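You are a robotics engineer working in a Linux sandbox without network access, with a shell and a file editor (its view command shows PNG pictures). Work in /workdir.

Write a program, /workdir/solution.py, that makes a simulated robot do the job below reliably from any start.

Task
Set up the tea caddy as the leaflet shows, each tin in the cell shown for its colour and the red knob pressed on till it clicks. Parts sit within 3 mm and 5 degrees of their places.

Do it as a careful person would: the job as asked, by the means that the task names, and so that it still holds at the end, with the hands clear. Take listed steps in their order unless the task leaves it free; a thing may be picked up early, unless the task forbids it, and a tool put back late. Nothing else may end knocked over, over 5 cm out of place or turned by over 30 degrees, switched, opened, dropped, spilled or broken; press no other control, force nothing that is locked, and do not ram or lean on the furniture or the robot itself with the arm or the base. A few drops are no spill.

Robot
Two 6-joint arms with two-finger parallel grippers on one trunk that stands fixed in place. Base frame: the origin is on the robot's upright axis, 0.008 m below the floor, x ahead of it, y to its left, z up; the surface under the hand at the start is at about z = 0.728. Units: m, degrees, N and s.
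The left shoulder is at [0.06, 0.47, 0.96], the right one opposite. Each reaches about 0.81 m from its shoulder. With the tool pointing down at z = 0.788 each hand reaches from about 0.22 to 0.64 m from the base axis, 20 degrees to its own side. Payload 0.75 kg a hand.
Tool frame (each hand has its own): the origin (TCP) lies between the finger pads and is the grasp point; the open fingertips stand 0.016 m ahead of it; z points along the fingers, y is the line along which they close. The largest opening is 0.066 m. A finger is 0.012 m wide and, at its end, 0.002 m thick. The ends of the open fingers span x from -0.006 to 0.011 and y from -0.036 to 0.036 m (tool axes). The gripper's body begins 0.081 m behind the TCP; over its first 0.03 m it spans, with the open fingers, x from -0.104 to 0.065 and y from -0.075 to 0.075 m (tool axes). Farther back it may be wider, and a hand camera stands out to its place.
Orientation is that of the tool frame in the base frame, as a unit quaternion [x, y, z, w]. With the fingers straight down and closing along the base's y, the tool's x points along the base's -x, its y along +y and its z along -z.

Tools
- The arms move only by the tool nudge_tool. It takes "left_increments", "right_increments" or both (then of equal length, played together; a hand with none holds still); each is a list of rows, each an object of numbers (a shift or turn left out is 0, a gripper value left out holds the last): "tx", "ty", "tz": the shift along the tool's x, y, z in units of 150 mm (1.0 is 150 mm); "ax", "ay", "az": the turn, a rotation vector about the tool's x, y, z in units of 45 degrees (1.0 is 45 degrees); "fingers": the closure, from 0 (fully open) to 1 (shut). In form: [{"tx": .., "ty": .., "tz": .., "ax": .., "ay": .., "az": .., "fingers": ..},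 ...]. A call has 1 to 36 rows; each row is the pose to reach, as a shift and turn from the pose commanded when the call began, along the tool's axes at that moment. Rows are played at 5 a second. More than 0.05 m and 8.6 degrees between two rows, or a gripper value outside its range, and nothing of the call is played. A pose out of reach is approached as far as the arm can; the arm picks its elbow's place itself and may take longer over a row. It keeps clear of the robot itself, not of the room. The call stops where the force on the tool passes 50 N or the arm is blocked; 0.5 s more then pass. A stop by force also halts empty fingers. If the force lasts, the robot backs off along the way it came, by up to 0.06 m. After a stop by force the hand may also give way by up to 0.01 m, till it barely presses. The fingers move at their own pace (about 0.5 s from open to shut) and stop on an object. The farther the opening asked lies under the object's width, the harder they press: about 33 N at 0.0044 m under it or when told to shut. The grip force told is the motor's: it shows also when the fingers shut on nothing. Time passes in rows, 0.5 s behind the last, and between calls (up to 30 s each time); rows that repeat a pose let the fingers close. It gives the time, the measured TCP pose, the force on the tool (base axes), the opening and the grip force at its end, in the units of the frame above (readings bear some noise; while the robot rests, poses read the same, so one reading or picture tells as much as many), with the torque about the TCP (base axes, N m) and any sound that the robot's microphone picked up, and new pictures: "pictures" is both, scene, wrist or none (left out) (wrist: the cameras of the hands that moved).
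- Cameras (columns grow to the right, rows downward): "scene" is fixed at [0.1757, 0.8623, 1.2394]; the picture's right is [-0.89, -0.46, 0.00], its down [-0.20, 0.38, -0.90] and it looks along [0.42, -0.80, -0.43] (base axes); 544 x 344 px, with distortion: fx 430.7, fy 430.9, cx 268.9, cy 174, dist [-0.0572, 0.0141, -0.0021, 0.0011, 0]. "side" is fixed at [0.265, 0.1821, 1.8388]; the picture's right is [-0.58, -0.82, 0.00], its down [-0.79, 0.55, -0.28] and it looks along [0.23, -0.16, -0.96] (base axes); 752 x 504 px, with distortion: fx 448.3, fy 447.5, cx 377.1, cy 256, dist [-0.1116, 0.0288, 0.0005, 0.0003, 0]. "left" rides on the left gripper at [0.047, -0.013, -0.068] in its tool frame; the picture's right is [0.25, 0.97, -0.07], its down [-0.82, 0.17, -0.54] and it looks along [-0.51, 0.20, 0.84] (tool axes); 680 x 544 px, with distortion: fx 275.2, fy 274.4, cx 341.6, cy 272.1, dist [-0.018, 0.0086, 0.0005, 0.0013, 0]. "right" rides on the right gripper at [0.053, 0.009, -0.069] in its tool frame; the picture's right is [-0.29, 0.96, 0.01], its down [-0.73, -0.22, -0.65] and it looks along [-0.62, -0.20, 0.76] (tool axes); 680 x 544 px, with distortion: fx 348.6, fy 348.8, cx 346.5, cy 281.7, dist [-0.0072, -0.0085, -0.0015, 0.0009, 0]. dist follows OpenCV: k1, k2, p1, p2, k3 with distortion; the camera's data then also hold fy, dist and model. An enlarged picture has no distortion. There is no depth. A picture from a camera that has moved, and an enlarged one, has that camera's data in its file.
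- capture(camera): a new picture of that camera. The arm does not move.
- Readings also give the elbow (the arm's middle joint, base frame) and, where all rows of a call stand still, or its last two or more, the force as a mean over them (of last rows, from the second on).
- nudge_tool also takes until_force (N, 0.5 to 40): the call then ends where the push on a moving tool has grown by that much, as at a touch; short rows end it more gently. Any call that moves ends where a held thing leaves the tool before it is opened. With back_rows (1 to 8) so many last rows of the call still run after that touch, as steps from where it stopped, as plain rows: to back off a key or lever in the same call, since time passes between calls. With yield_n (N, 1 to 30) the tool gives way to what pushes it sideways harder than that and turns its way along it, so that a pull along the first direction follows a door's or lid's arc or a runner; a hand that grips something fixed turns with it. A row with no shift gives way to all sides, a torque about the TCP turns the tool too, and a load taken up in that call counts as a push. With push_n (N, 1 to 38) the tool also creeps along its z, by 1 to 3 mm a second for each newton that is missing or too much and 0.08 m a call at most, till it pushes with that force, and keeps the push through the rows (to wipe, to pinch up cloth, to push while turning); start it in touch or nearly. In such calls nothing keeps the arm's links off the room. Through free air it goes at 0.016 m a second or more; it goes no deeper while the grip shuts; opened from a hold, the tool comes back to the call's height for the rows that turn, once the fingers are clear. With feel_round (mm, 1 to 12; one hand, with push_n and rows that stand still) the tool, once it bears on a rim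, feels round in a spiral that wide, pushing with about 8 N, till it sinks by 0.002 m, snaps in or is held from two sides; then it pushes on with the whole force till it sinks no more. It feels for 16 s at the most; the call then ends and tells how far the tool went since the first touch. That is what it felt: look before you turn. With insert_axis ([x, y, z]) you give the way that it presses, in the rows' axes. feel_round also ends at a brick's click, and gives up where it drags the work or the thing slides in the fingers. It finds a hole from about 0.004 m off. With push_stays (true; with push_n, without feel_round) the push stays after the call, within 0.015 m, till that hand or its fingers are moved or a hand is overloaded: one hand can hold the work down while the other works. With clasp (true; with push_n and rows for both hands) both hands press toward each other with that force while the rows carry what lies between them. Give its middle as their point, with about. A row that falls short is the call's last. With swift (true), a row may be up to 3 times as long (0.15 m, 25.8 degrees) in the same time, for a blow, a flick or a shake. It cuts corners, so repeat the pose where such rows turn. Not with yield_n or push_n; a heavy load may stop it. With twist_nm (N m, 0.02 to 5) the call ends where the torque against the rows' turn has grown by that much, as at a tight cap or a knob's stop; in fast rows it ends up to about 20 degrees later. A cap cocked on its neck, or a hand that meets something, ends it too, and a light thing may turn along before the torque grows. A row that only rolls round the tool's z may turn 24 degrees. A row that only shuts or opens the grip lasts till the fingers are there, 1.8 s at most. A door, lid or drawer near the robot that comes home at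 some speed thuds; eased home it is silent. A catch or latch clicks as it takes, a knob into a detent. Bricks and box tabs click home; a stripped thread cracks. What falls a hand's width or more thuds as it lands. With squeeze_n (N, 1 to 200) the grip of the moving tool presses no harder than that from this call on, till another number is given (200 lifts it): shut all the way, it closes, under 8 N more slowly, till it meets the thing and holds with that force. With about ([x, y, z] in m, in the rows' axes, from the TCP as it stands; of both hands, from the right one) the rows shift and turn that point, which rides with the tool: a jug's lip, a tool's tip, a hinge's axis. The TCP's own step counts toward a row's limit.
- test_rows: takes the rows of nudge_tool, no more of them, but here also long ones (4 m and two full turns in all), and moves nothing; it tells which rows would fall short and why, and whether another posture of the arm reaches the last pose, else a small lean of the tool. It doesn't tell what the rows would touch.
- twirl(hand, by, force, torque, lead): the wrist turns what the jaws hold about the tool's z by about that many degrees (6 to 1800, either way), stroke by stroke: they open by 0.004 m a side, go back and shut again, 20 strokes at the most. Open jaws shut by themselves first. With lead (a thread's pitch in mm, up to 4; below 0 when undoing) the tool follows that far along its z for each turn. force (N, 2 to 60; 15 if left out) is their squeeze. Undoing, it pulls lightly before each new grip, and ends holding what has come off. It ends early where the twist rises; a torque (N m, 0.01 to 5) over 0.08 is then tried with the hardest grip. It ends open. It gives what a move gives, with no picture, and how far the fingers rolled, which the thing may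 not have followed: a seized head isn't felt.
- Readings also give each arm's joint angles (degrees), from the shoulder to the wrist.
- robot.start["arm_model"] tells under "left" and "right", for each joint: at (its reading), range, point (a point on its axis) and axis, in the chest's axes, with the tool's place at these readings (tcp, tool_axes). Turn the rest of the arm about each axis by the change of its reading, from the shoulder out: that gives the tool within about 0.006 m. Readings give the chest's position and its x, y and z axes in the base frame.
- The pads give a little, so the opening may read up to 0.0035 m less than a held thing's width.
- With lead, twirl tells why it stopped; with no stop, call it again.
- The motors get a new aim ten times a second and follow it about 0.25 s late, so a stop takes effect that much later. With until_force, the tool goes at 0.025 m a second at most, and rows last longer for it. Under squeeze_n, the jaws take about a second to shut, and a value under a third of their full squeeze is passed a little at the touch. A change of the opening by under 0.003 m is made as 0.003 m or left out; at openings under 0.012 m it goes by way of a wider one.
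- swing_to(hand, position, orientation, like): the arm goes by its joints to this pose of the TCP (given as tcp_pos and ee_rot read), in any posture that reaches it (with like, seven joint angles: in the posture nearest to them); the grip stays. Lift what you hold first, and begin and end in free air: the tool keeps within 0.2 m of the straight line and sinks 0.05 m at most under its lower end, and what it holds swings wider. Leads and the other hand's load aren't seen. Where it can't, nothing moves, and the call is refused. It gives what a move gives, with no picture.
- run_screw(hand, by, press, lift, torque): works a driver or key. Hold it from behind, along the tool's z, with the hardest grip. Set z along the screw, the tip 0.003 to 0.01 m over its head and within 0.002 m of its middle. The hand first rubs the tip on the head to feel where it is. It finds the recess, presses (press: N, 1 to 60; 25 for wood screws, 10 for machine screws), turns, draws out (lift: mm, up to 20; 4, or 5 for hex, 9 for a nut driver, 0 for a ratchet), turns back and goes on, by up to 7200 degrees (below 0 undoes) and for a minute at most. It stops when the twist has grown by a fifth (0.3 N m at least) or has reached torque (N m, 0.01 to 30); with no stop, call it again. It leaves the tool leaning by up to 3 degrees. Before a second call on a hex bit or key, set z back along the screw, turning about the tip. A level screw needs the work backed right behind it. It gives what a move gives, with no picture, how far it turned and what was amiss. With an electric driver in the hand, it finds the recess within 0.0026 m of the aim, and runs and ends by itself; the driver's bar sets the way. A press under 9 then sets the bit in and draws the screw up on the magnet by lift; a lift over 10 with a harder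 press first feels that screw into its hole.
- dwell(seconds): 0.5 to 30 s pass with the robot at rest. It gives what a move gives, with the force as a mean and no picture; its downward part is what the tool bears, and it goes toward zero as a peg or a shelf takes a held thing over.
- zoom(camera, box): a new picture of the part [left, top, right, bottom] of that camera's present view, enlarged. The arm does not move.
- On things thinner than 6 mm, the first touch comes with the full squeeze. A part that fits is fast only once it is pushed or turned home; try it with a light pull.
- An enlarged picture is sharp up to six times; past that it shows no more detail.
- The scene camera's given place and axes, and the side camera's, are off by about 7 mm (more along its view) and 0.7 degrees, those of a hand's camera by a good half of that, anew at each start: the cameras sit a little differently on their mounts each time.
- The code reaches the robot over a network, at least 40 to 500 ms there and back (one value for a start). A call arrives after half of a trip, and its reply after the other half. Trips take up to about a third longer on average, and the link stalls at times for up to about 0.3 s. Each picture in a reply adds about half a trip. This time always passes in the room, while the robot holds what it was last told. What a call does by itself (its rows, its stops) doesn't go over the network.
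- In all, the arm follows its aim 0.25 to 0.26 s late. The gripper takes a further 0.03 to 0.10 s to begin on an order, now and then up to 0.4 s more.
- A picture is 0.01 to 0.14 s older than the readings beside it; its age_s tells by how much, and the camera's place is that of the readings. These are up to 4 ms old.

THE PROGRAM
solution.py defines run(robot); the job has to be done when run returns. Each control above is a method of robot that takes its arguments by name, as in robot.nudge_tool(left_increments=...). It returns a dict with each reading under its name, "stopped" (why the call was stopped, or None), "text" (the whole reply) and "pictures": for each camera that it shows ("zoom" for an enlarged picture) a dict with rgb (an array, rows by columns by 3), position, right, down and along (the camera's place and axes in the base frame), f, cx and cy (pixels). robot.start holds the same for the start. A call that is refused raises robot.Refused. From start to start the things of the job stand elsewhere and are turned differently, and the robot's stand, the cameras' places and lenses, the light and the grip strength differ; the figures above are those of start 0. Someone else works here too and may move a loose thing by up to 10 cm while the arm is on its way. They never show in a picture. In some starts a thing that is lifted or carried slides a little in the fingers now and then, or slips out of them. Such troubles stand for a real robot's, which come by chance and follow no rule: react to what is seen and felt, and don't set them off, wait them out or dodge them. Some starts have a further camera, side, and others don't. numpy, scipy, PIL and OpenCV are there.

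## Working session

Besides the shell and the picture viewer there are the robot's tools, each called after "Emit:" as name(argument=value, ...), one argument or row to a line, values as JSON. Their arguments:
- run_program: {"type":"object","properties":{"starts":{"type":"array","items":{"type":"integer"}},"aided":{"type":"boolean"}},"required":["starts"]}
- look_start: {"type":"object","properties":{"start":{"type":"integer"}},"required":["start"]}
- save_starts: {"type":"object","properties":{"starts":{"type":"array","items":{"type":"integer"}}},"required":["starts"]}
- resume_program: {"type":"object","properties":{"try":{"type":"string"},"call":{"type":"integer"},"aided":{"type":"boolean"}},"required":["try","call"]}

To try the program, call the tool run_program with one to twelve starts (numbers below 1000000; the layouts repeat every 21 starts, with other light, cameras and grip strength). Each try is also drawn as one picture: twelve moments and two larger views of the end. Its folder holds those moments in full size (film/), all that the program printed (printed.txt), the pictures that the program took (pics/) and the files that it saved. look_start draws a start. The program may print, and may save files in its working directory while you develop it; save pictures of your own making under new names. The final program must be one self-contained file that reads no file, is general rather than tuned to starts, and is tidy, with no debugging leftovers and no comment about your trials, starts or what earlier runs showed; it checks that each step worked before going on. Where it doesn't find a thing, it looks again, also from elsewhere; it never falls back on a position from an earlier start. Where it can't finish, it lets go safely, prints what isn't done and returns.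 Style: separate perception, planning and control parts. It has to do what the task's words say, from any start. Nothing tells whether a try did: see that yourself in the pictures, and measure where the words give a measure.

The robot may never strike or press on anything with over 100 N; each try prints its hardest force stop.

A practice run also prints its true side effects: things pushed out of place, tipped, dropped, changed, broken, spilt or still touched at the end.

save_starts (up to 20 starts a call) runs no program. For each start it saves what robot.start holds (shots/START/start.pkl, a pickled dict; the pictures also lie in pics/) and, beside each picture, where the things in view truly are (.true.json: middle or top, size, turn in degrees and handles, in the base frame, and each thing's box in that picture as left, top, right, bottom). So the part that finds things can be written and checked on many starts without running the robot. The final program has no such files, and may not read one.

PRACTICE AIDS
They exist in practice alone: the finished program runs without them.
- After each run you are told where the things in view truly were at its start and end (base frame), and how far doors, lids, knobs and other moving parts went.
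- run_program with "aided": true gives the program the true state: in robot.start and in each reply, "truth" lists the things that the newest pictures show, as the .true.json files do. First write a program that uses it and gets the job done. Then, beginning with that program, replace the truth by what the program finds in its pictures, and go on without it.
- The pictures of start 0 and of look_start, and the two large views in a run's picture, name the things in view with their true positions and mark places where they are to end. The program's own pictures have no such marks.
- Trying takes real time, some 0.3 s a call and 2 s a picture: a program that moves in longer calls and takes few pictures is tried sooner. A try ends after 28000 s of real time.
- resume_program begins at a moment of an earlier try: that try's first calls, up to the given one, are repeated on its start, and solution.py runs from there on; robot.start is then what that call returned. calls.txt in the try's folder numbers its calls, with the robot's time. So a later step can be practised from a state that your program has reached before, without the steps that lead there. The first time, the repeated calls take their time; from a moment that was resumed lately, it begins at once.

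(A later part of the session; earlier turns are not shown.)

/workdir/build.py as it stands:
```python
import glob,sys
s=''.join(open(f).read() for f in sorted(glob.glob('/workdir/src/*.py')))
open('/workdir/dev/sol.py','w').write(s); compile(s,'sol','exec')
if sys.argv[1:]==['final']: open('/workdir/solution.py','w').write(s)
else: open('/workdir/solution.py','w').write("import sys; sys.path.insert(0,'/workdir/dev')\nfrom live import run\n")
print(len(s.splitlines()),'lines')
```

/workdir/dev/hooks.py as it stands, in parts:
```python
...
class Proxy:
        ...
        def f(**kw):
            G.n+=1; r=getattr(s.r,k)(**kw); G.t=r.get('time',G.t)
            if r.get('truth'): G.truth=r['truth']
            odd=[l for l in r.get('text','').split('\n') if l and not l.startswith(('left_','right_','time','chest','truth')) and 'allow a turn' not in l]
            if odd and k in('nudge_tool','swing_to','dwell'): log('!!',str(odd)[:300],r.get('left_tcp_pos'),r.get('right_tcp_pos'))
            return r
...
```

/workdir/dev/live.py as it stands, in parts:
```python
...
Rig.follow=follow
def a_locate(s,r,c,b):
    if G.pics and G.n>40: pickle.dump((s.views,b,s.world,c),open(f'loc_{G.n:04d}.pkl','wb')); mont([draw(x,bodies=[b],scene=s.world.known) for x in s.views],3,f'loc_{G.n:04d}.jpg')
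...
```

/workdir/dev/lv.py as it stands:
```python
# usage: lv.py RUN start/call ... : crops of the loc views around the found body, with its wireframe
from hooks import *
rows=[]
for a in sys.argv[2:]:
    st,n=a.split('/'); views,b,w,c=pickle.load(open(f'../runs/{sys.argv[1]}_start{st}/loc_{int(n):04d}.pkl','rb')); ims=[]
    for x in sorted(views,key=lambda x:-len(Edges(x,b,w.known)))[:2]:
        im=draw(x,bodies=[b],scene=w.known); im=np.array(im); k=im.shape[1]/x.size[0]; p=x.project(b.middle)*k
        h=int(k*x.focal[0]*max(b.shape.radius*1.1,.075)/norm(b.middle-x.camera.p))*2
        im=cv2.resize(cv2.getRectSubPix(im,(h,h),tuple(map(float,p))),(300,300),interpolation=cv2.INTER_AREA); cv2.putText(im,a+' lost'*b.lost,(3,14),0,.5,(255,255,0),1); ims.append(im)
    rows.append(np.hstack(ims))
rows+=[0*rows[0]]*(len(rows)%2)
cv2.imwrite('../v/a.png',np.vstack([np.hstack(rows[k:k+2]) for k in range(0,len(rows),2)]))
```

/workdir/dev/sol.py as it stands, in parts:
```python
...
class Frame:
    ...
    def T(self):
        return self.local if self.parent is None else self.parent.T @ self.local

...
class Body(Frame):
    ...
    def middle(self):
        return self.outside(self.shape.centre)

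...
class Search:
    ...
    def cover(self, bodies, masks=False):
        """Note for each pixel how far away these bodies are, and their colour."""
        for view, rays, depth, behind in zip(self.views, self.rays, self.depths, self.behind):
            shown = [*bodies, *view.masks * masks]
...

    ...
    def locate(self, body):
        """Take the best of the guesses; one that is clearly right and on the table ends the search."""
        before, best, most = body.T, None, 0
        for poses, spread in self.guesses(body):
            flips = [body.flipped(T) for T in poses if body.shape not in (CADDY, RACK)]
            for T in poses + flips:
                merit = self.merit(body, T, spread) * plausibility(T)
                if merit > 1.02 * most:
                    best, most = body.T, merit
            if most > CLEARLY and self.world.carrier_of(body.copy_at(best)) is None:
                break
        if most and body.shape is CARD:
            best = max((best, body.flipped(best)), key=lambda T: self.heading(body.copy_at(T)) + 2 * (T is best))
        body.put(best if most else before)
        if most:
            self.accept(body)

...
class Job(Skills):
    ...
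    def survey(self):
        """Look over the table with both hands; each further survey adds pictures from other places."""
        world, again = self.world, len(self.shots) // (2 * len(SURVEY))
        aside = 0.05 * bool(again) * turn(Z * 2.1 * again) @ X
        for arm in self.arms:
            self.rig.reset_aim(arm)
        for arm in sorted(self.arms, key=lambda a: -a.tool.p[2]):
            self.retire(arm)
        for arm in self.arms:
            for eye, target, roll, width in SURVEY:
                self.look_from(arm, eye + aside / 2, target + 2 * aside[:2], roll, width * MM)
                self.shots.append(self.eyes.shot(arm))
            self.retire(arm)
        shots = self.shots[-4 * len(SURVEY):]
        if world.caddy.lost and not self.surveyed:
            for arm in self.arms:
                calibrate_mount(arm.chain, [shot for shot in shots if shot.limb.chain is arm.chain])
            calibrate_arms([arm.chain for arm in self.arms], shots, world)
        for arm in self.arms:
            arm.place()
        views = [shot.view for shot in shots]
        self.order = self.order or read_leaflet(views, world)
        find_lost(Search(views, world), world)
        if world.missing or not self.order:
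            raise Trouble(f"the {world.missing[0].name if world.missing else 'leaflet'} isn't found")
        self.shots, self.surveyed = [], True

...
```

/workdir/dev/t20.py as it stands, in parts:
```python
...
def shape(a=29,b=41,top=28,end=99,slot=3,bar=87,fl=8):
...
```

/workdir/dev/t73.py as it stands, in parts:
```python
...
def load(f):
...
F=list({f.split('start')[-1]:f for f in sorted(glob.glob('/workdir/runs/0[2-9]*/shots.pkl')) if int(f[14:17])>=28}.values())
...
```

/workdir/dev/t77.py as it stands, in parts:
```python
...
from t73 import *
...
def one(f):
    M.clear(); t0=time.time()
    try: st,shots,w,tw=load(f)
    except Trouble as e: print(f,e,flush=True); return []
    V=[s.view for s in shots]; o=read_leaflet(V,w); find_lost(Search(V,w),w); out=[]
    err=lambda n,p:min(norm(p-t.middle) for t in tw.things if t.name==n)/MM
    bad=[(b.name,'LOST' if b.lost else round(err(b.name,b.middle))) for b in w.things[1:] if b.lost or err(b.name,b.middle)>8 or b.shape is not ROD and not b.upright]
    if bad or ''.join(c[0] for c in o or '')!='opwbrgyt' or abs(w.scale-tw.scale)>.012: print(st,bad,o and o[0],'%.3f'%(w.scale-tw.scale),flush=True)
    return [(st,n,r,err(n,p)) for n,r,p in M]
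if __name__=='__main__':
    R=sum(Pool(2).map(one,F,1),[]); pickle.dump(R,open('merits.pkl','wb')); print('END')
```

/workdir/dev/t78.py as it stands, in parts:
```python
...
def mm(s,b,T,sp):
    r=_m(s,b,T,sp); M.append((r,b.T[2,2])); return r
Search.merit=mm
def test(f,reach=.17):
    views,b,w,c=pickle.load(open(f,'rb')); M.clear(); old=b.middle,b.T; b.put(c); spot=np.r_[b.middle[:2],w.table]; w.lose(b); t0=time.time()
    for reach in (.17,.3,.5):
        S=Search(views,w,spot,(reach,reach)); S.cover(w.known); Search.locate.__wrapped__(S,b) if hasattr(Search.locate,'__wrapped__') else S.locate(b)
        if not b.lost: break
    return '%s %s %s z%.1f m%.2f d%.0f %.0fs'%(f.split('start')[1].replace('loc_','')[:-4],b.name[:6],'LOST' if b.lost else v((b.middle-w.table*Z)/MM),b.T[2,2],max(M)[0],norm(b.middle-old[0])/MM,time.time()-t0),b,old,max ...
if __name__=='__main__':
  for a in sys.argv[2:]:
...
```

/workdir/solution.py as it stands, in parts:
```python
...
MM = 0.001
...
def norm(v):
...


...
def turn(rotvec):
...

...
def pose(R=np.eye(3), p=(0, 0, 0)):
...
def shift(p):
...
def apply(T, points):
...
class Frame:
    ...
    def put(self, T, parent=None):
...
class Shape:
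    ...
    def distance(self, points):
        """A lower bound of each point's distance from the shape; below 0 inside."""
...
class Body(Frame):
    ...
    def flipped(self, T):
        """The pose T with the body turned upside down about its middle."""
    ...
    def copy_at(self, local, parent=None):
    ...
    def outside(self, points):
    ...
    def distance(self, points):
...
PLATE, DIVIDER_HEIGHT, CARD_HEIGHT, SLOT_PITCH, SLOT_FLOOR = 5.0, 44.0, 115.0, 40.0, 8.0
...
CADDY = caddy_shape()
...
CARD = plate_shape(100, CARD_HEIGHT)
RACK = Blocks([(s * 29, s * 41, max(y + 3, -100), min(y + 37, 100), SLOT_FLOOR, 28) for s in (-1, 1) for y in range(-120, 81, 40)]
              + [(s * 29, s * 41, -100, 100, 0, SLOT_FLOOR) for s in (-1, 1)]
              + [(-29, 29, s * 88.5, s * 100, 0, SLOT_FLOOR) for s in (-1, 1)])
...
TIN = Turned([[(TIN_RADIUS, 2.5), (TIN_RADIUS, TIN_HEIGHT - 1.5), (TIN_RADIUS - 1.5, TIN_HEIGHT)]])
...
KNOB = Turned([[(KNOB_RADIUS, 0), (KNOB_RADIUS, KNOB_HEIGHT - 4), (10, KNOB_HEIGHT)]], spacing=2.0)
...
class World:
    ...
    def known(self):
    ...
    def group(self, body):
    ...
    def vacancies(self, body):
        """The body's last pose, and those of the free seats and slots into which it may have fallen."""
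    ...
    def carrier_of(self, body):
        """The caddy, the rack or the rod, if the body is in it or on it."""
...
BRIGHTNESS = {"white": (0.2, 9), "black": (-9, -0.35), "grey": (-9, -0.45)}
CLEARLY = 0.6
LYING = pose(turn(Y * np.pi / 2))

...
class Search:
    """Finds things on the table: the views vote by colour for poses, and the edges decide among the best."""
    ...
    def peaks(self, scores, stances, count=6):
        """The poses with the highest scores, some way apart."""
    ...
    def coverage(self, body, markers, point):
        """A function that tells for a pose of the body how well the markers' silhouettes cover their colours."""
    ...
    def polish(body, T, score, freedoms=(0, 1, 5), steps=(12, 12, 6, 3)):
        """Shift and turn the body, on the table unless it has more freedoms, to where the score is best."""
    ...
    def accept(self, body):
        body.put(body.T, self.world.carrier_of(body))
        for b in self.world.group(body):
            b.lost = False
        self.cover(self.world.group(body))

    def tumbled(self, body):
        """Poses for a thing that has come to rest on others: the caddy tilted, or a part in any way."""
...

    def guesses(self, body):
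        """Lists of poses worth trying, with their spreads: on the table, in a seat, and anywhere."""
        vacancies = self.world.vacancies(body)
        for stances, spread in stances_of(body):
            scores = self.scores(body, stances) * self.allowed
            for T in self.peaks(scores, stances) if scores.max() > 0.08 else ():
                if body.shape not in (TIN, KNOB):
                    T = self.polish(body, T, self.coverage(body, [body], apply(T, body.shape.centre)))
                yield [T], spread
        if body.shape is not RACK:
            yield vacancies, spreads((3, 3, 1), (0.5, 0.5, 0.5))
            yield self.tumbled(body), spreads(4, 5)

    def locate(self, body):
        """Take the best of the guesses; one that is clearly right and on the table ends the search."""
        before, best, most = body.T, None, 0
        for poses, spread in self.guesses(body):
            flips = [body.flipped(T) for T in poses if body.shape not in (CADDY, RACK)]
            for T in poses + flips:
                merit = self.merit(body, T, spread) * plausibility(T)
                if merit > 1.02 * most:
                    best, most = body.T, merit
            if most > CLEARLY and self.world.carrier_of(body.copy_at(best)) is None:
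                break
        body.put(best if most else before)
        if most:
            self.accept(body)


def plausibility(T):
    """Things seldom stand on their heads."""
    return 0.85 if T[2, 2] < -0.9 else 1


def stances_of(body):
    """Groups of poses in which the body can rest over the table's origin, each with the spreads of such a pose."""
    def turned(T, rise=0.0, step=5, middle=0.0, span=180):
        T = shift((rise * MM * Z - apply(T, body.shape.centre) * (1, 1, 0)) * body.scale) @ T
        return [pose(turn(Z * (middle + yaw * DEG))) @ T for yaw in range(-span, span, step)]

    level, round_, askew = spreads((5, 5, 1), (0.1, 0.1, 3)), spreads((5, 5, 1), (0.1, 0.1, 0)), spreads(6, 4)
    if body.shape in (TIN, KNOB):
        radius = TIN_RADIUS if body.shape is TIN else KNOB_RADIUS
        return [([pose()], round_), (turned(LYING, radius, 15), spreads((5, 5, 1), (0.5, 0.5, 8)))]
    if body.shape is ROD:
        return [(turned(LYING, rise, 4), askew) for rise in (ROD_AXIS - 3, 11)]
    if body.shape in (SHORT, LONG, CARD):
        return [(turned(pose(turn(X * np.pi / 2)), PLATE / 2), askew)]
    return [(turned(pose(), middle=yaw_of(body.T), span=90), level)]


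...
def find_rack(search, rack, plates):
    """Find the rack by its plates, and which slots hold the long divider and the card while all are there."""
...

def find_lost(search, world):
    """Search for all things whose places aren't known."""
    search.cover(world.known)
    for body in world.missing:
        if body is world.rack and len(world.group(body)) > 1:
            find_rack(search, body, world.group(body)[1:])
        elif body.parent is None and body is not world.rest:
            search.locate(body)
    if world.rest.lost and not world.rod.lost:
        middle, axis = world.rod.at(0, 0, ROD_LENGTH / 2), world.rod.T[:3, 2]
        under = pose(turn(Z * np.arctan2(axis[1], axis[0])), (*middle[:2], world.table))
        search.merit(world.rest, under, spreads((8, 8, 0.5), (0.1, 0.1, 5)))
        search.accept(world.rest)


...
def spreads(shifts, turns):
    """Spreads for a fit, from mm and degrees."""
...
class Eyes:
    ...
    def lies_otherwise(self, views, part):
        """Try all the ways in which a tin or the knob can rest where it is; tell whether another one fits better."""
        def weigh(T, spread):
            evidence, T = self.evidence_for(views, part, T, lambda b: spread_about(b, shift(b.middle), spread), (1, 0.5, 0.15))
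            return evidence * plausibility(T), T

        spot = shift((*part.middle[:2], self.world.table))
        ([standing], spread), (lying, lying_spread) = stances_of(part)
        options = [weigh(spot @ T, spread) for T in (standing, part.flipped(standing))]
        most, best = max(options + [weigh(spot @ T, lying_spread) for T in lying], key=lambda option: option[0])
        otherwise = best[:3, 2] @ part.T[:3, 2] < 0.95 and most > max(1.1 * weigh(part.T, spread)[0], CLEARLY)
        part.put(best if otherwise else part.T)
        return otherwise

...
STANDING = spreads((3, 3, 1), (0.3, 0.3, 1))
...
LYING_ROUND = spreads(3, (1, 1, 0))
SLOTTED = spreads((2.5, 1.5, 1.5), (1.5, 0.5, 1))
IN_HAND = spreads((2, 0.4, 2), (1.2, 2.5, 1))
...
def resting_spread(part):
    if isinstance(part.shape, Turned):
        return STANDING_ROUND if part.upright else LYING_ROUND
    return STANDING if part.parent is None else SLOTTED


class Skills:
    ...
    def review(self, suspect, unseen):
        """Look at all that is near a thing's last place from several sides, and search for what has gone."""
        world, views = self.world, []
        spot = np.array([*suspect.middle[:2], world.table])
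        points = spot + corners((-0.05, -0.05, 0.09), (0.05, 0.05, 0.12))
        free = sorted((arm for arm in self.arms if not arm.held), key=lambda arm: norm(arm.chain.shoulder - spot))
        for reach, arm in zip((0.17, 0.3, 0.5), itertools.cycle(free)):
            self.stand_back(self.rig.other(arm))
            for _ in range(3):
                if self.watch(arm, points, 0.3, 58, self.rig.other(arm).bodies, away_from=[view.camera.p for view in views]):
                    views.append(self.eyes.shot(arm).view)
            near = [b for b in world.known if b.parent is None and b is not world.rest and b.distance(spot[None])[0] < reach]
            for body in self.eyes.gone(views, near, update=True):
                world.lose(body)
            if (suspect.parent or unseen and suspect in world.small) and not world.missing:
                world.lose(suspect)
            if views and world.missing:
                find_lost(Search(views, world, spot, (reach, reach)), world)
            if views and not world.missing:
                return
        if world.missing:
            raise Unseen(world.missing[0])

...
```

```bash
cd /workdir/dev && cat > t88.py <<'E'
import pickle,numpy as np,collections
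R=pickle.load(open('merits.pkl','rb')); T=collections.defaultdict(dict); Fa=collections.defaultdict(dict)
for st,n,r,e in R:
    D=T if e<6 else Fa if e>20 else None
    if D is not None: D[n][st]=max(D[n].get(st,0),r)
for n in T: print(n,len(T[n]),np.percentile(list(T[n].values()),[0,3,10,50]).round(2),'false',len(Fa[n]),np.round(sorted(Fa[n].values())[-6:],2))
E
python3 t88.py; ls ../runs/04[12]*/loc_*.pkl ../runs/03[349]*/loc_*.pkl | wc -l
```

```text
rack 85 [1.24 1.25 1.3  1.42] false 32 [1.16 1.18 1.25 1.29 1.34 1.34]
rod 85 [1.42 1.5  1.54 1.66] false 0 []
red tin 81 [0.74 0.82 0.87 0.93] false 4 [0.61 0.64 0.64 0.74]
orange tin 85 [0.67 0.74 0.81 0.93] false 2 [0.   0.23]
yellow tin 85 [0.74 0.76 0.8  0.93] false 0 []
green tin 85 [0.77 0.8  0.83 0.93] false 0 []
teal tin 85 [0.79 0.88 0.9  1.  ] false 0 []
purple tin 85 [0.79 0.81 0.85 0.93] false 0 []
white tin 85 [1.03 1.18 1.23 1.4 ] false 1 [0.52]
black tin 85 [1.04 1.06 1.11 1.18] false 1 [0]
knob 85 [0.75 0.87 0.91 1.03] false 0 []
rod's rest 76 [0.65 0.75 0.79 0.9 ] false 0 []
173
```

```bash
cd /workdir && cat > /tmp/e8.py <<'E'
from dev.ed import *
sub('f_finding','CLEARLY = 0.6\n','CLEARLY, FAIRLY, FAINTLY = 0.8, 0.6, 0.35   # how well a thing\'s edges fit the pictures\n')
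cut('f_finding','''    def guesses(self, body):''','''        if most and body.shape is CARD:''','''    def guesses(self, body):
        """Batches of poses worth trying, each with its spreads: on the table, then in a seat or anywhere."""
        def on_table(stances, spread):
            scores = self.scores(body, stances) * self.allowed
            for T in self.peaks(scores, stances) if scores.max() > 0.08 else ():
                if body.shape not in (TIN, KNOB):
                    T = self.polish(body, T, self.coverage(body, [body], apply(T, body.shape.centre)))
                yield T, spread

        seats = [(T, spreads((3, 3, 1), 0.5)) for T in self.world.vacancies(body)]
        for batch in itertools.zip_longest(*itertools.starmap(on_table, stances_of(body))):
            yield filter(None, batch)
        if body.shape is not RACK:
            yield seats + [(T, spreads(4, 5)) for T in self.tumbled(body)]

    def locate(self, body, least):
        """Take the best of the guesses; one that is clearly right and on the table ends the search."""
        before, best, most = body.T, None, 0
        for batch in self.guesses(body):
            for guess, spread in batch:
                for T in [guess] if body.shape in (CADDY, RACK) else [guess, body.flipped(guess)]:
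                    merit = self.merit(body, T, spread) * plausibility(body, self.world.table)
                    if merit > max(1.02 * most, least):
                        best, most = body.T, merit
            if most > CLEARLY and self.world.carrier_of(body.copy_at(best)) is None:
                break
''')
cut('f_finding','''def plausibility(T):''','''def stances_of''','''def plausibility(body, table):
    """Things seldom stand on their heads, and don't sink into the table."""
    sunk = body.outside(body.shape.vertices)[:, 2].min() < table - 2.5 * MM
    return 0.85 if body.T[2, 2] < -0.9 or sunk else 1


''')
sub('f_finding','''        return [(turned(pose(turn(X * np.pi / 2)), PLATE / 2), askew)]
''','''        flat = turned(pose(turn(X * np.pi / 2)), PLATE / 2)
        return [(flat, level), (turned(pose(), span=90), level), (flat, askew)]
''')
cut('f_finding','''    for body in world.missing:
        if body is world.rack and''','''    if world.rest.lost''','''    for least in (CLEARLY, FAINTLY) if len(world.missing) > 1 else (FAINTLY,):
        for body in world.missing:
            if body is world.rack and len(world.group(body)) > 1:
                find_rack(search, body, world.group(body)[1:])
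            elif body.parent is None and body is not world.rest:
                search.locate(body, least)
''')
sub('f_finding','"""Search for all things whose places aren\'t known."""','"""Search for all things whose places aren\'t known, the clear ones first."""')
sub('g_tracking','return evidence * plausibility(T), T','return evidence * plausibility(part.copy_at(T), self.world.table), T')
sub('g_tracking','weigh(part.T, spread)[0], CLEARLY)','weigh(part.T, spread)[0], FAIRLY)')
sub('j_skills','''    return STANDING if part.parent is None else SLOTTED
''','''    if abs(part.T[2, 2]) < 0.9:
        return FLAT if abs(part.T[2, 1]) > 0.998 and part.parent is None else TUMBLED
    return STANDING if part.parent is None else SLOTTED
''')
sub('j_skills','''SLOTTED = ''','''FLAT = spreads((3, 0.5, 3), (0.4, 1.5, 0.3))
TUMBLED = spreads(2.5, 1.5)
SLOTTED = ''')
E
PYTHONPATH=. python3 /tmp/e8.py; python3 build.py && cp bak/solution_036.py solution.py
cd dev; sed -i 's/wrapm(Search,.locate.,a_locate,lambda s,b:b.T)/wrapm(Search,"locate",a_locate,lambda s,b,l:b.T)/; s/def a_locate(s,r,c,b):/def a_locate(s,r,c,b,l):/' live.py
sed -i "s/Search.locate.__wrapped__(S,b) if hasattr(Search.locate,'__wrapped__') else S.locate(b)/S.locate(b,FAINTLY)/" t78.py
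cat > t89.py <<'E'
# regression of locate on all saved loc files
from t78 import *
from multiprocessing import Pool
def one(f):
    try: s,b,old,m=test(f)
    except Exception as e: return print(f,repr(e))
    d=norm(b.middle-old[0])/MM; flip=b.T[:3,2]@old[1][:3,2]<.95
    if b.lost or d>4 or flip or m<.8: print(f[8:11],s,'FLIP z0 %.1f'%old[1][2,2] if flip else '',flush=True)
if __name__=='__main__': Pool(2).map(one,sorted(glob.glob('../runs/04[12]*/loc_*.pkl')+glob.glob('../runs/03[3459]*/loc_*.pkl')),1); print('END')
E
timeout 570 python3 t89.py > t89.out; cat t89.out
```

```text
2960 lines
033 113/0067 rod [447.3 138.3 19.9] z-0.0 m1.34 d184 1s 
033 120/0073 rod [396.4 -39.4 25.5] z0.0 m1.25 d271 1s FLIP z0 -0.1
034 126/0082 rod [368.8 -30.0 24.1] z0.0 m0.68 d193 3s FLIP z0 1.0
034 126/0079 rod [860.4 507.3 22.6] z-0.1 m0.36 d665 8s FLIP z0 -0.0
034 126/0089 rod [363.7 -0.1 28.5] z-0.0 m0.75 d3 5s 
034 130/0139 rod [511.3 123.1 81.0] z-0.3 m0.76 d68 6s 
034 133/0104 rod [433.7 15.7 13.6] z0.1 m0.99 d6 3s 
034 139/0235 knob [531.7 -111.3 13.8] z-0.0 m0.85 d4 0s FLIP z0 1.0
035 126/0088 rod [370.1 -32.5 23.9] z0.0 m0.64 d65 3s 
035 126/0095 rod [363.4 2.0 28.0] z-0.0 m0.93 d41 2s FLIP z0 0.1
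035 126/0085 rod [789.5 537.2 22.6] z-0.0 m0.42 d642 7s FLIP z0 -0.0
035 149/0732 knob [526.1 59.9 14.9] z0.2 m0.71 d2 1s FLIP z0 -0.0
035 126/0257 rod [361.5 -1.5 25.0] z0.0 m0.81 d38 3s 
035 155/0059 short  [489.3 426.4 23.4] z1.0 m1.39 d4 3s 
035 165/0045 knob [371.5 -21.8 13.6] z-0.0 m0.82 d4 0s FLIP z0 1.0
039 237/0645 rod [350.8 -140.7 51.7] z-0.3 m1.53 d5 1s FLIP z0 0.3
039 247/0301 orange [663.5 -199.9 41.0] z1.0 m0.75 d0 2s 
041 254/0096 card [633.1 380.3 65.1] z1.0 m1.06 d5 3s 
042 273/1158 knob [487.1 -134.5 14.4] z-0.0 m1.01 d4 0s FLIP z0 1.0
042 273/0792 rod [422.5 12.4 13.1] z-0.1 m1.38 d8 1s 
042 275/0372 orange [328.1 -70.6 24.2] z0.0 m0.39 d68 5s FLIP z0 1.0
042 275/0384 orange LOST z1.0 m0.29 d180 5s FLIP z0 -1.0
042 275/0396 orange [258.0 -114.5 26.3] z-0.8 m0.56 d247 3s FLIP z0 1.0
042 275/0407 orange [335.2 -5.2 24.1] z-0.0 m0.43 d74 2s FLIP z0 0.5
042 275/0418 orange [607.6 -210.3 135.4] z-0.2 m0.43 d442 5s FLIP z0 -0.0
042 275/0426 orange [340.9 -31.1 24.1] z0.0 m0.46 d128 3s FLIP z0 0.0
042 275/0433 orange [273.8 -90.7 24.3] z0.0 m0.41 d3 3s 
042 275/0453 knob [515.8 -379.3 14.1] z-0.3 m1.03 d2 1s FLIP z0 -0.0
042 275/0539 orange [565.3 -290.9 134.2] z-0.8 m0.63 d494 3s FLIP z0 0.6
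042 276/0310 long d [579.6 423.3 21.7] z1.0 m0.81 d25 1s 
042 275/0068 orange LOST z1.0 m0.20 d969 37s 
042 277/0089 knob [383.3 124.6 14.4] z-0.0 m0.89 d3 0s FLIP z0 1.0
042 279/0116 short  [400.7 192.6 22.2] z1.0 m1.26 d23 1s FLIP z0 -0.3
042 279/0316 long d [471.0 247.9 22.2] z1.0 m0.84 d19 1s 
042 279/0473 white  [479.6 -356.8 22.6] z-0.0 m1.25 d25 0s FLIP z0 -1.0
042 279/0482 white  [480.0 -357.0 23.5] z-0.0 m1.27 d30 0s FLIP z0 -1.0
042 279/0496 white  [478.2 -355.8 21.5] z0.0 m1.24 d28 0s FLIP z0 1.0
042 279/0514 white  [479.2 -356.5 22.9] z0.0 m1.24 d28 0s FLIP z0 1.0
042 279/0528 white  [479.1 -356.6 21.2] z0.0 m1.20 d36 0s FLIP z0 -1.0
042 279/0294 long d [468.6 247.6 45.3] z1.0 m1.40 d38 3s FLIP z0 -0.5
042 281/0493 red ti [634.5 -178.0 44.2] z1.0 m0.78 d0 2s 
042 283/0430 orange [509.6 -24.0 42.6] z1.0 m1.07 d255 2s FLIP z0 -0.6
042 283/0439 orange [224.2 -64.3 42.1] z1.0 m0.43 d0 3s 
042 283/0463 orange [509.4 -23.3 41.9] z1.0 m1.06 d267 2s FLIP z0 -0.7
042 283/0450 orange [502.6 -25.3 48.2] z1.0 m0.83 d291 4s 
042 283/0474 orange [301.8 -97.7 22.8] z0.0 m0.54 d43 3s FLIP z0 0.7
042 283/0485 orange [461.1 -88.2 111.3] z-0.9 m0.61 d276 2s FLIP z0 -0.7
042 283/0516 orange [508.8 -23.8 43.8] z1.0 m0.90 d250 2s 
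042 283/0496 orange [295.4 -66.0 50.8] z0.9 m0.55 d20 3s FLIP z0 1.0
042 283/0527 orange [283.5 -78.5 49.0] z-1.0 m0.42 d43 2s FLIP z0 1.0
042 284/0987 knob [503.2 -201.2 14.5] z-0.0 m0.73 d3 1s FLIP z0 1.0
042 289/0897 knob [600.4 -164.5 12.5] z-0.0 m0.81 d3 0s FLIP z0 1.0
END
```

```bash
cd /workdir && cat > /tmp/e9.py <<'E'
from dev.ed import *
cut('f_finding','''def plausibility(body, table):''','''def stances_of''','''def plausibility(world, body, T):
    """Things seldom stand on their heads, and they neither float nor reach into the table or into one another."""
    ghost = body.copy_at(T)
    skin = ghost.outside(body.shape.skin)
    gaps = [min(other.distance(skin).min(), ghost.distance(other.outside(other.shape.skin)).min())
            for other in world.known if other is not body]
    gap = min(skin[:, 2].min() - world.table, 0 if len(world.missing) > 1 else 1, *gaps)
    return np.interp(abs(gap) / MM, (2.5, 9), (1, 0.5)) * (0.85 if T[2, 2] < -0.9 else 1)


''')
sub('f_finding','plausibility(body, self.world.table)','plausibility(self.world, body, body.T)')
sub('g_tracking','plausibility(part.copy_at(T), self.world.table)','plausibility(self.world, part, T)')
sub('f_finding','def find_lost(search, world):','def find_lost(search, world, least):')
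sub('f_finding','''    for least in (CLEARLY, FAINTLY) if len(world.missing) > 1 else (FAINTLY,):''','''    for level in (CLEARLY, least) if len(world.missing) > 1 else (least,):''')
sub('f_finding','search.locate(body, least)','search.locate(body, level)')
sub('j_skills','for reach, arm in zip((0.17, 0.3, 0.5), itertools.cycle(free)):','for reach, least, arm in zip((0.17, 0.3, 0.5), (FAIRLY, FAIRLY, FAINTLY), itertools.cycle(free)):')
sub('j_skills','(reach, reach)), world)','(reach, reach)), world, least)')
sub('k_job','find_lost(Search(views, world), world)','find_lost(Search(views, world), world, FAINTLY if again else FAIRLY)')
sub('dev/t78.py','for reach in (.17,.3,.5):','for reach,least in zip((.17,.3,.5),(FAIRLY,FAIRLY,FAINTLY)):')
sub('dev/t78.py','S.locate(b,FAINTLY)','S.locate(b,least)')
sub('dev/t78.py','M.append((r,b.T[2,2]))','M.append((r*plausibility(s.world,b,b.T),b.T[2,2]))')
sub('dev/t77.py','find_lost(Search(V,w),w)','find_lost(Search(V,w),w,FAIRLY)')
E
PYTHONPATH=. python3 /tmp/e9.py; python3 build.py && cp bak/solution_036.py solution.py; cd dev; cp t89.out t89.old; timeout 570 python3 t89.py > t89.out; cat t89.out | grep -v "279/0[45]"
```

```text
2964 lines
033 113/0067 rod [447.3 138.3 19.9] z-0.0 m0.96 d184 1s 
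033 120/0073 rod [396.4 -39.7 25.2] z0.0 m0.86 d272 1s FLIP z0 -0.1
034 126/0079 rod [860.4 507.3 22.6] z-0.1 m0.35 d665 8s FLIP z0 -0.0
034 126/0082 rod [365.8 -25.1 13.3] z0.0 m0.51 d192 12s FLIP z0 1.0
034 126/0089 rod [363.7 -0.1 28.5] z-0.0 m0.71 d3 6s 
034 130/0142 rod [502.7 117.1 30.3] z0.0 m0.95 d6 4s 
034 130/0139 rod [507.9 121.9 77.5] z-0.3 m0.54 d63 11s 
034 133/0104 rod [433.7 15.7 13.6] z0.1 m0.65 d6 3s 
034 139/0235 knob [531.7 -111.3 13.8] z-0.0 m0.85 d4 0s FLIP z0 1.0
035 126/0085 rod LOST z-0.0 m0.21 d0 8s 
035 126/0088 rod [374.8 -27.9 10.3] z-0.0 m0.50 d61 13s 
035 126/0095 rod [363.4 2.0 28.0] z-0.0 m0.79 d41 6s FLIP z0 0.1
035 149/0732 knob [526.1 59.9 14.9] z0.2 m0.71 d2 1s FLIP z0 -0.0
035 155/0059 short  [489.3 426.4 23.4] z1.0 m1.39 d4 4s 
035 165/0045 knob [371.5 -21.8 13.6] z-0.0 m0.82 d4 0s FLIP z0 1.0
039 247/0301 orange [663.5 -199.9 41.0] z1.0 m0.75 d0 2s 
041 254/0096 card [633.1 380.3 65.1] z1.0 m1.04 d5 3s 
042 273/1158 knob [487.1 -134.5 14.4] z-0.0 m1.01 d4 0s FLIP z0 1.0
042 273/0792 rod [418.1 0.8 10.6] z-0.1 m0.84 d4 2s 
042 275/0372 orange LOST z1.0 m0.24 d129 10s 
042 275/0384 orange LOST z1.0 m0.25 d180 6s FLIP z0 -1.0
042 275/0396 orange LOST z-1.0 m0.28 d46 10s FLIP z0 1.0
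042 275/0407 orange [759.9 -350.7 24.5] z0.0 m0.70 d593 9s FLIP z0 0.5
042 275/0068 orange LOST z1.0 m0.20 d969 42s 
042 275/0418 orange [763.1 -356.1 24.6] z0.0 m0.66 d639 9s FLIP z0 -0.0
042 275/0426 orange [760.8 -349.4 24.4] z0.0 m0.66 d654 10s FLIP z0 0.0
042 275/0453 knob [515.8 -379.3 14.1] z-0.3 m1.03 d2 1s FLIP z0 -0.0
042 275/0433 orange LOST z-0.0 m0.30 d150 10s FLIP z0 0.0
042 275/0539 orange [720.8 -335.1 44.4] z-1.0 m0.58 d628 7s FLIP z0 0.6
042 276/0310 long d [579.6 423.3 21.7] z1.0 m0.81 d25 1s 
042 276/0456 teal t [571.2 -178.6 41.6] z1.0 m0.79 d0 3s 
042 277/0089 knob [383.3 124.6 14.4] z-0.0 m0.89 d3 0s FLIP z0 1.0
042 279/0116 short  [400.7 192.6 22.2] z1.0 m1.26 d23 1s FLIP z0 -0.3
042 279/0294 long d [468.6 247.6 45.3] z1.0 m1.31 d38 4s FLIP z0 -0.5
042 279/0316 long d [428.1 198.0 22.1] z1.0 m0.79 d67 4s 
042 280/0089 short  [446.6 234.7 3.2] z-0.0 m1.17 d7 1s 
042 281/0493 red ti [634.5 -178.0 44.2] z1.0 m0.78 d0 2s 
042 283/0430 orange [509.6 -24.0 42.6] z1.0 m1.07 d255 3s FLIP z0 -0.6
042 283/0439 orange [508.9 -24.0 42.3] z1.0 m1.05 d287 4s 
042 283/0463 orange [509.4 -23.3 41.9] z1.0 m1.06 d267 2s FLIP z0 -0.7
042 283/0450 orange [506.9 -25.2 42.5] z-1.0 m0.71 d295 4s FLIP z0 1.0
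042 283/0485 orange [510.4 -24.4 42.6] z1.0 m1.00 d297 2s FLIP z0 -0.7
042 283/0474 orange [509.5 -23.1 41.3] z1.0 m1.02 d264 3s FLIP z0 0.7
042 283/0516 orange [508.8 -23.8 43.8] z1.0 m0.86 d250 2s 
042 283/0496 orange [511.1 -23.8 41.2] z1.0 m1.06 d235 4s 
042 283/0527 orange [510.0 -22.3 42.1] z1.0 m0.87 d267 3s 
042 284/0987 knob [503.2 -201.2 14.5] z-0.0 m0.73 d3 1s FLIP z0 1.0
042 289/0897 knob [600.4 -164.5 12.5] z-0.0 m0.81 d3 0s FLIP z0 1.0
END
```

```bash
cd /workdir && cat > /tmp/e10.py <<'E'
from dev.ed import *
cut('f_finding','''    gaps = [min(other.distance(skin)''','''    return np.interp(abs(gap)''','''    gaps = {other: min(other.distance(skin).min(), ghost.distance(other.outside(other.shape.skin)).min())
            for other in world.known if other is not body}
    gaps[world.rest] = max(gaps.get(world.rest, 1) - 20 * MM, 0)   # its place is known only roughly
    gap = min(skin[:, 2].min() - world.table, 0 if len(world.missing) > 1 else 1, *gaps.values())
''')
sub('f_finding','''            if most > CLEARLY and self.world.carrier_of(body.copy_at(best)) is None:''','''            if most > (CLEARLY if body.shape in (TIN, KNOB) else 1.5 * CLEARLY) and not self.world.carrier_of(body.copy_at(best)):''')
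E
PYTHONPATH=. python3 /tmp/e10.py; python3 build.py && cp bak/solution_036.py solution.py; cd dev; python3 t78.py 042 279/316 276/310 273/792 280/89 | cut -c1-220; python3 t78.py 035 126/88 126/95 | cut -c1-220; grep -h "found long" ../runs/042_start27[69]/log.txt; python3 lv.py 042 279/316 276/310
```

```text
2965 lines
279/0316 long d [428.1 198.0 22.1] z1.0 m0.79 d67 4s 0 0 64 51 0 0 0 0 65 51 0 0 0 0 0 0 0 0 0 0 0 0 0 0
276/0310 long d [574.3 423.6 45.8] z1.0 m1.42 d0 4s 0 0 0 0 0 0 0 0 81 0 0 36 0 0 80 0 0 0 0 0 0 0 0 0
273/0792 rod [418.1 0.8 10.6] z-0.1 m0.84 d4 4s 57 67 58 68 69 0 69 0 0 0 0 76 0 84 69 0 0 0 0 0 0 0 0 0
280/0089 short  [446.6 234.7 3.2] z-0.0 m1.17 d7 4s 116 100 0 0 99 92 0 0 0 0 0 0 116 100 0 0 87 89 0 0 0 0 0 0
126/0088 rod [370.1 -32.5 23.9] z0.0 m0.64 d65 4s 0 64 0 50 0 0 0 40 0 54 0 0 0 0 0 0 0 0 0 0 0 0 0 0
126/0095 rod [363.4 2.0 28.0] z-0.0 m0.93 d41 6s 0 0 60 66 0 67 0 0 0 56 0 0 58 92 0 41 0 0 0 76 0 0 0 0
310 500s   found long divider [574.5 419.1 742.6] [-9.3 -9.6 -85.6]
294 536s   found long divider [469.3 251.3 751.8] [112.4 45.9 38.1]
316 598s   found long divider [469.2 251.3 750.4] [6.1 -7.4 50.3]
```

View /workdir/v/a.png

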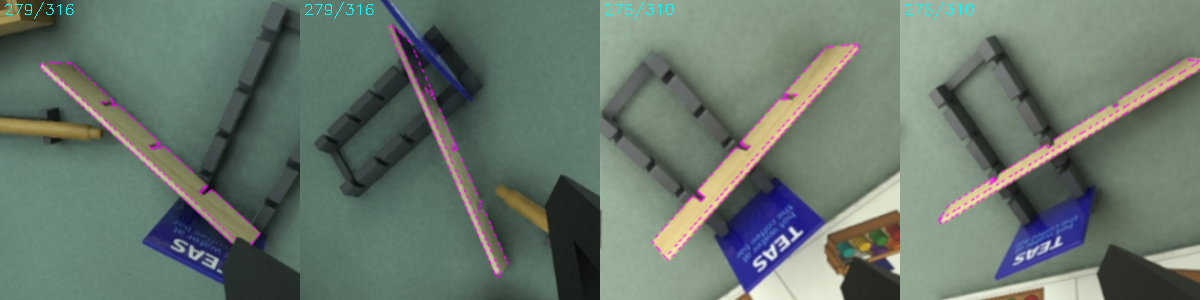

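```bash
cd /workdir && cat > /tmp/e11.py <<'E'
from dev.ed import *
sub('f_finding','(2.5, 9), (1, 0.5)','(5, 14), (1, 0.5)')
sub('f_finding','''        flat = turned(pose(turn(X * np.pi / 2)), PLATE / 2)
        return [(flat, level), (turned(pose(), span=90), level), (flat, askew)]
''','''        return [(turned(pose(turn(X * np.pi / 2)), PLATE / 2), level), (turned(pose(), span=90), askew)]
''')
sub('f_finding','''            yield filter(None, batch)''','''            yield 1.02, filter(None, batch)''')
sub('f_finding','''            yield seats + [''','''            yield 1.1, seats + [''')
sub('f_finding','''"""Batches of poses worth trying, each with its spreads: on the table, then in a seat or anywhere."""''','''"""Batches of poses with their spreads, and by how much these have to win: on the table, then in a seat or anywhere."""''')
sub('f_finding','''        for batch in self.guesses(body):
''','''        for margin, batch in self.guesses(body):
            least = max(least, margin * most)
''')
sub('f_finding','''        body.put(body.T, self.world.carrier_of(body))
        for b in''','''        sunk = max(self.world.table - body.outside(body.shape.vertices)[:, 2].min(), 0)
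        body.put(shift(sunk * Z) @ body.T, self.world.carrier_of(body))
        for b in''')
E
PYTHONPATH=. python3 /tmp/e11.py; python3 build.py && cp bak/solution_036.py solution.py; cd dev; timeout 570 python3 t89.py > t89.out; cat t89.out | grep -v "279/0[45]\|knob"
```

```text
2966 lines
033 113/0067 rod [447.3 138.3 19.9] z-0.0 m1.34 d184 1s 
033 120/0073 rod [396.4 -39.4 25.5] z0.0 m1.25 d271 1s FLIP z0 -0.1
034 126/0082 rod [368.8 -30.0 24.1] z0.0 m0.68 d193 5s FLIP z0 1.0
034 126/0079 rod [860.4 507.3 22.6] z-0.1 m0.36 d665 10s FLIP z0 -0.0
034 126/0089 rod [363.7 -0.1 28.5] z-0.0 m0.75 d3 9s 
034 130/0139 rod [511.3 123.1 81.0] z-0.3 m0.76 d68 8s 
035 126/0088 rod [370.1 -32.5 23.9] z0.0 m0.64 d65 4s 
035 126/0085 rod LOST z-0.0 m0.33 d0 9s 
035 126/0095 rod [363.4 2.0 28.0] z-0.0 m0.93 d41 6s FLIP z0 0.1
035 126/0257 rod [361.5 -1.5 25.0] z0.0 m0.73 d38 4s 
039 247/0301 orange [663.5 -199.9 41.0] z1.0 m0.75 d0 2s 
042 273/0792 rod [418.1 0.8 17.8] z-0.1 m1.16 d8 4s 
042 274/0909 rod [374.5 -57.0 15.1] z-0.0 m1.16 d4 4s 
042 275/0372 orange LOST z1.0 m0.25 d129 10s 
042 275/0384 orange LOST z1.0 m0.25 d180 6s FLIP z0 -1.0
042 275/0396 orange LOST z-1.0 m0.28 d46 10s FLIP z0 1.0
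042 275/0407 orange [759.9 -350.7 24.5] z0.0 m0.70 d593 10s FLIP z0 0.5
042 275/0068 orange LOST z1.0 m0.20 d969 45s 
042 275/0418 orange [763.1 -356.1 24.6] z0.0 m0.66 d639 10s FLIP z0 -0.0
042 275/0426 orange [760.8 -349.4 24.4] z0.0 m0.66 d654 10s FLIP z0 0.0
042 275/0539 orange [720.8 -335.1 44.4] z-1.0 m0.59 d628 7s FLIP z0 0.6
042 275/0433 orange LOST z-0.0 m0.34 d150 10s FLIP z0 0.0
042 276/0121 short  [582.3 183.3 2.3] z0.0 m1.37 d5 1s 
042 279/0116 short  [400.7 192.6 22.5] z1.0 m1.26 d24 1s FLIP z0 -0.3
042 279/0294 long d [468.9 247.8 45.0] z1.0 m1.41 d38 1s FLIP z0 -0.5
042 281/0493 red ti [634.5 -178.0 44.2] z1.0 m0.78 d0 3s 
042 283/0095 short  [373.6 135.4 2.4] z0.0 m1.52 d6 1s 
042 283/0430 orange [509.6 -24.0 42.6] z1.0 m1.07 d255 3s FLIP z0 -0.6
042 283/0439 orange [508.9 -24.0 42.3] z1.0 m1.05 d287 4s 
042 283/0463 orange [509.4 -23.3 41.9] z1.0 m1.06 d267 2s FLIP z0 -0.7
042 283/0450 orange [502.6 -25.3 48.2] z1.0 m0.78 d291 4s 
042 283/0485 orange [510.4 -24.4 42.6] z1.0 m1.00 d297 2s FLIP z0 -0.7
042 283/0474 orange [509.5 -23.1 41.3] z1.0 m1.02 d264 4s FLIP z0 0.7
042 283/0516 orange [508.8 -23.8 43.8] z1.0 m0.90 d250 2s 
042 283/0496 orange [511.1 -23.8 41.2] z1.0 m1.06 d235 4s 
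042 283/0527 orange [510.0 -22.3 42.1] z1.0 m0.87 d267 3s 
END
```

```bash
cd /workdir && cp -r src bak/13 && cd dev && sed -i 's/Pool(2).map(one,F,1)/Pool(2).map(one,F[-int(sys.argv[1]):],1)/' t77.py && time python3 t77.py 24
```

```text
261 [('knob', 5)] orange 0.000
END
real	5m26.786s
user	10m24.101s
sys	0m1.686s
```

```bash
cd /workdir && cat dev/mockall.sh; cat dev/mkplan.py; echo '{}' > dev/plan.json; time bash dev/mockall.sh 2>&1 | cut -c1-200 | tail -30
```

```text
cd /workdir/dev; python3 mock.py 0 1 2 3 4 5 6 7 8 9 > /tmp/m1.txt 2>&1 & python3 mock.py 10 11 12 13 14 15 16 17 18 19 > /tmp/m2.txt 2>&1; wait; cat /tmp/m1.txt /tmp/m2.txt | sed -E 's/([a-z ]{4,6} [0-9]+ \[[^]]*\]; )*([a-z ]{4,6} [0-9]+) \[[^]]*\];/\2/'
import json,sys,random
P={}
for s in sys.argv[1:]:
    r=random.Random(int(s)); D=[]
    def when(): return ["withdraw",0.95] if r.random()<0.3 else ["travel",round(r.uniform(0.1,0.55),2)]
    for n in ["short","long"]+[c+" tin" for c in r.sample("red green yellow teal orange purple white black".split(),3)]+["rod","knob"]: D.append([n,*when()])
    P[s]={"drop":D}
json.dump(P,open('dev/plan.json','w'))
## 0 l 47 lean 21 r 21 lean 0 DONE 367 sim 824s calls 367 cpu 20s
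## 1 l 38 lean 14 r 17 lean 0 DONE 408 sim 917s calls 408 cpu 22s
## 2 l 46 lean 21 r 22 lean 0 DONE 391 sim 863s calls 391 cpu 23s
## 3 l 24 lean 14 r 19 lean 0 DONE 394 sim 843s calls 394 cpu 25s
## 4 l 25 lean 0 r 23 lean 0 DONE 396 sim 850s calls 396 cpu 20s
## 5 l 52 lean 28 r 26 lean 0 DONE 401 sim 855s calls 401 cpu 21s
## 6 l 42 lean 21 r 25 lean 0 DONE 413 sim 890s calls 413 cpu 24s
## 7 l 26 lean 21 r 25 lean 10 DONE 399 sim 871s calls 399 cpu 24s
## 8 l 45 lean 28 r 22 lean 0 DONE 404 sim 857s calls 404 cpu 20s
## 9 l 18 lean 7 r 26 lean 0 DONE 392 sim 850s calls 392 cpu 21s
## 10 l 34 lean 21 r 25 lean 0 DONE 387 sim 814s calls 387 cpu 21s
## 11 l 34 lean 14 r 30 lean 0 DONE 401 sim 856s calls 401 cpu 20s
## 12 l 45 lean 21 r 18 lean 0 DONE 389 sim 829s calls 389 cpu 20s
## 13 l 41 lean 28 r 23 lean 0 DONE 403 sim 863s calls 403 cpu 22s
## 14 l 22 lean 7 r 26 lean 0 DONE 389 sim 825s calls 389 cpu 22s
## 15 l 41 lean 21 r 23 lean 0 DONE 386 sim 841s calls 386 cpu 23s
## 16 l 34 lean 21 r 20 lean 0 DONE 392 sim 831s calls 392 cpu 22s
## 17 9  caddy unseen. take<pick<slide<bring_caddy<prep| GAVE UP sim 23s calls 12 cpu 3s
## 18 l 35 lean 21 r 24 lean 0 DONE 398 sim 853s calls 398 cpu 22s
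## 19 l 24 lean 7 r 26 lean 0 DONE 388 sim 820s calls 388 cpu 23s
real	3m39.682s
user	6m50.802s
sys	0m1.419s
```

```bash
cd /workdir/dev && grep -h "SLIDE\|CARRY" ../runs/041_start269/log.txt ../runs/*_start{17,38,59,122,227}/log.txt; cat > t90.py <<'E'
from t73 import *
import t78
_m=Search.merit; M=[]
def mm(s,b,T,sp):
    r=_m(s,b,T,sp); M.append((r,b.T[2,2])); return r
Search.merit=mm
def rep(): return 'up %.2f down %.2f lying %.2f'%tuple(max([r for r,z in M if lo<z<hi]+[0]) for lo,hi in((.9,2),(-2,-.9),(-.9,.9)))
def one(f):
    M.clear()
    if 'loc_' in f:
        if pickle.load(open(f,'rb'))[1].name!='knob': return
        t78.test(f); print(f[8:],rep(),flush=True); return
    st,shots,w,tw=load(f); S=Search([s.view for s in shots],w,tw.knob.p,(.04,.04))
    S.cover(w.known); S.locate(w.knob,.3)
    u,l=[max([r for r,z in M if c(z)]+[0]) for c in(lambda z:z>.9,lambda z:z<.9)]
    if l>.92*u: print(st,rep(),'true z %.1f'%((tw.knob.middle[2]-w.table)/w.scale/MM),flush=True)
if __name__=='__main__': Pool(2).map(one,F[-50:]+sorted(glob.glob('../runs/04[12]*/loc_*.pkl')+glob.glob('../runs/03[3459]*/loc_*.pkl')),1)
E
time python3 t90.py
```

```text
35 80s CARRY caddy
35 76s CARRY caddy
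35 77s CARRY caddy
35 67s CARRY caddy
150 up 0.87 down 0.65 lying 0.94 true z 10.9
157 up 0.96 down 0.78 lying 0.90 true z 10.9
162 up 0.97 down 0.74 lying 0.90 true z 10.9
241 up 1.02 down 0.75 lying 1.07 true z 10.9
258 up 1.03 down 0.67 lying 1.00 true z 10.9
266 up 1.04 down 0.78 lying 1.00 true z 11.0
261 up 0.66 down 0.54 lying 0.81 true z 10.9
271 up 1.05 down 0.84 lying 0.97 true z 10.9
283 up 0.85 down 0.68 lying 0.80 true z 10.9
034_start139/loc_0225.pkl up 0.97 down 0.49 lying 0.78
034_start139/loc_0235.pkl up 0.78 down 0.54 lying 0.85
035_start165/loc_0045.pkl up 0.75 down 0.54 lying 0.82
041_start257/loc_0854.pkl up 1.09 down 0.52 lying 0.62
035_start149/loc_0732.pkl up 0.60 down 0.49 lying 0.71
042_start273/loc_1158.pkl up 0.63 down 0.48 lying 1.01
042_start276/loc_0933.pkl up 1.08 down 0.62 lying 0.81
042_start277/loc_0089.pkl up 0.77 down 0.53 lying 0.89
042_start275/loc_0453.pkl up 0.55 down 0.46 lying 1.03
042_start279/loc_0996.pkl up 0.89 down 0.54 lying 0.72
042_start281/loc_0591.pkl up 0.86 down 0.54 lying 0.77
042_start286/loc_0657.pkl up 0.82 down 0.75 lying 0.71
042_start286/loc_0887.pkl up 1.05 down 0.69 lying 0.91
042_start284/loc_0987.pkl up 0.71 down 0.51 lying 0.73
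042_start289/loc_0897.pkl up 0.61 down 0.53 lying 0.81grep: ../runs/*_start38/log.txt: No such file or directory
grep: ../runs/*_start59/log.txt: No such file or directory
grep: ../runs/*_start227/log.txt: No such file or directory

real	0m38.089s
user	1m10.190s
sys	0m2.153s
```

```bash
cd /workdir && python3 dev/mkplan.py 294 296 297 299 301 303 305 306 308 309 311 312 && cp dev/plan.json dev/plan043.json && python3 build.py && df -h /workdir | tail -1
```

```text
2966 lines
/dev/vda        252G   24G   58G  30% /
```

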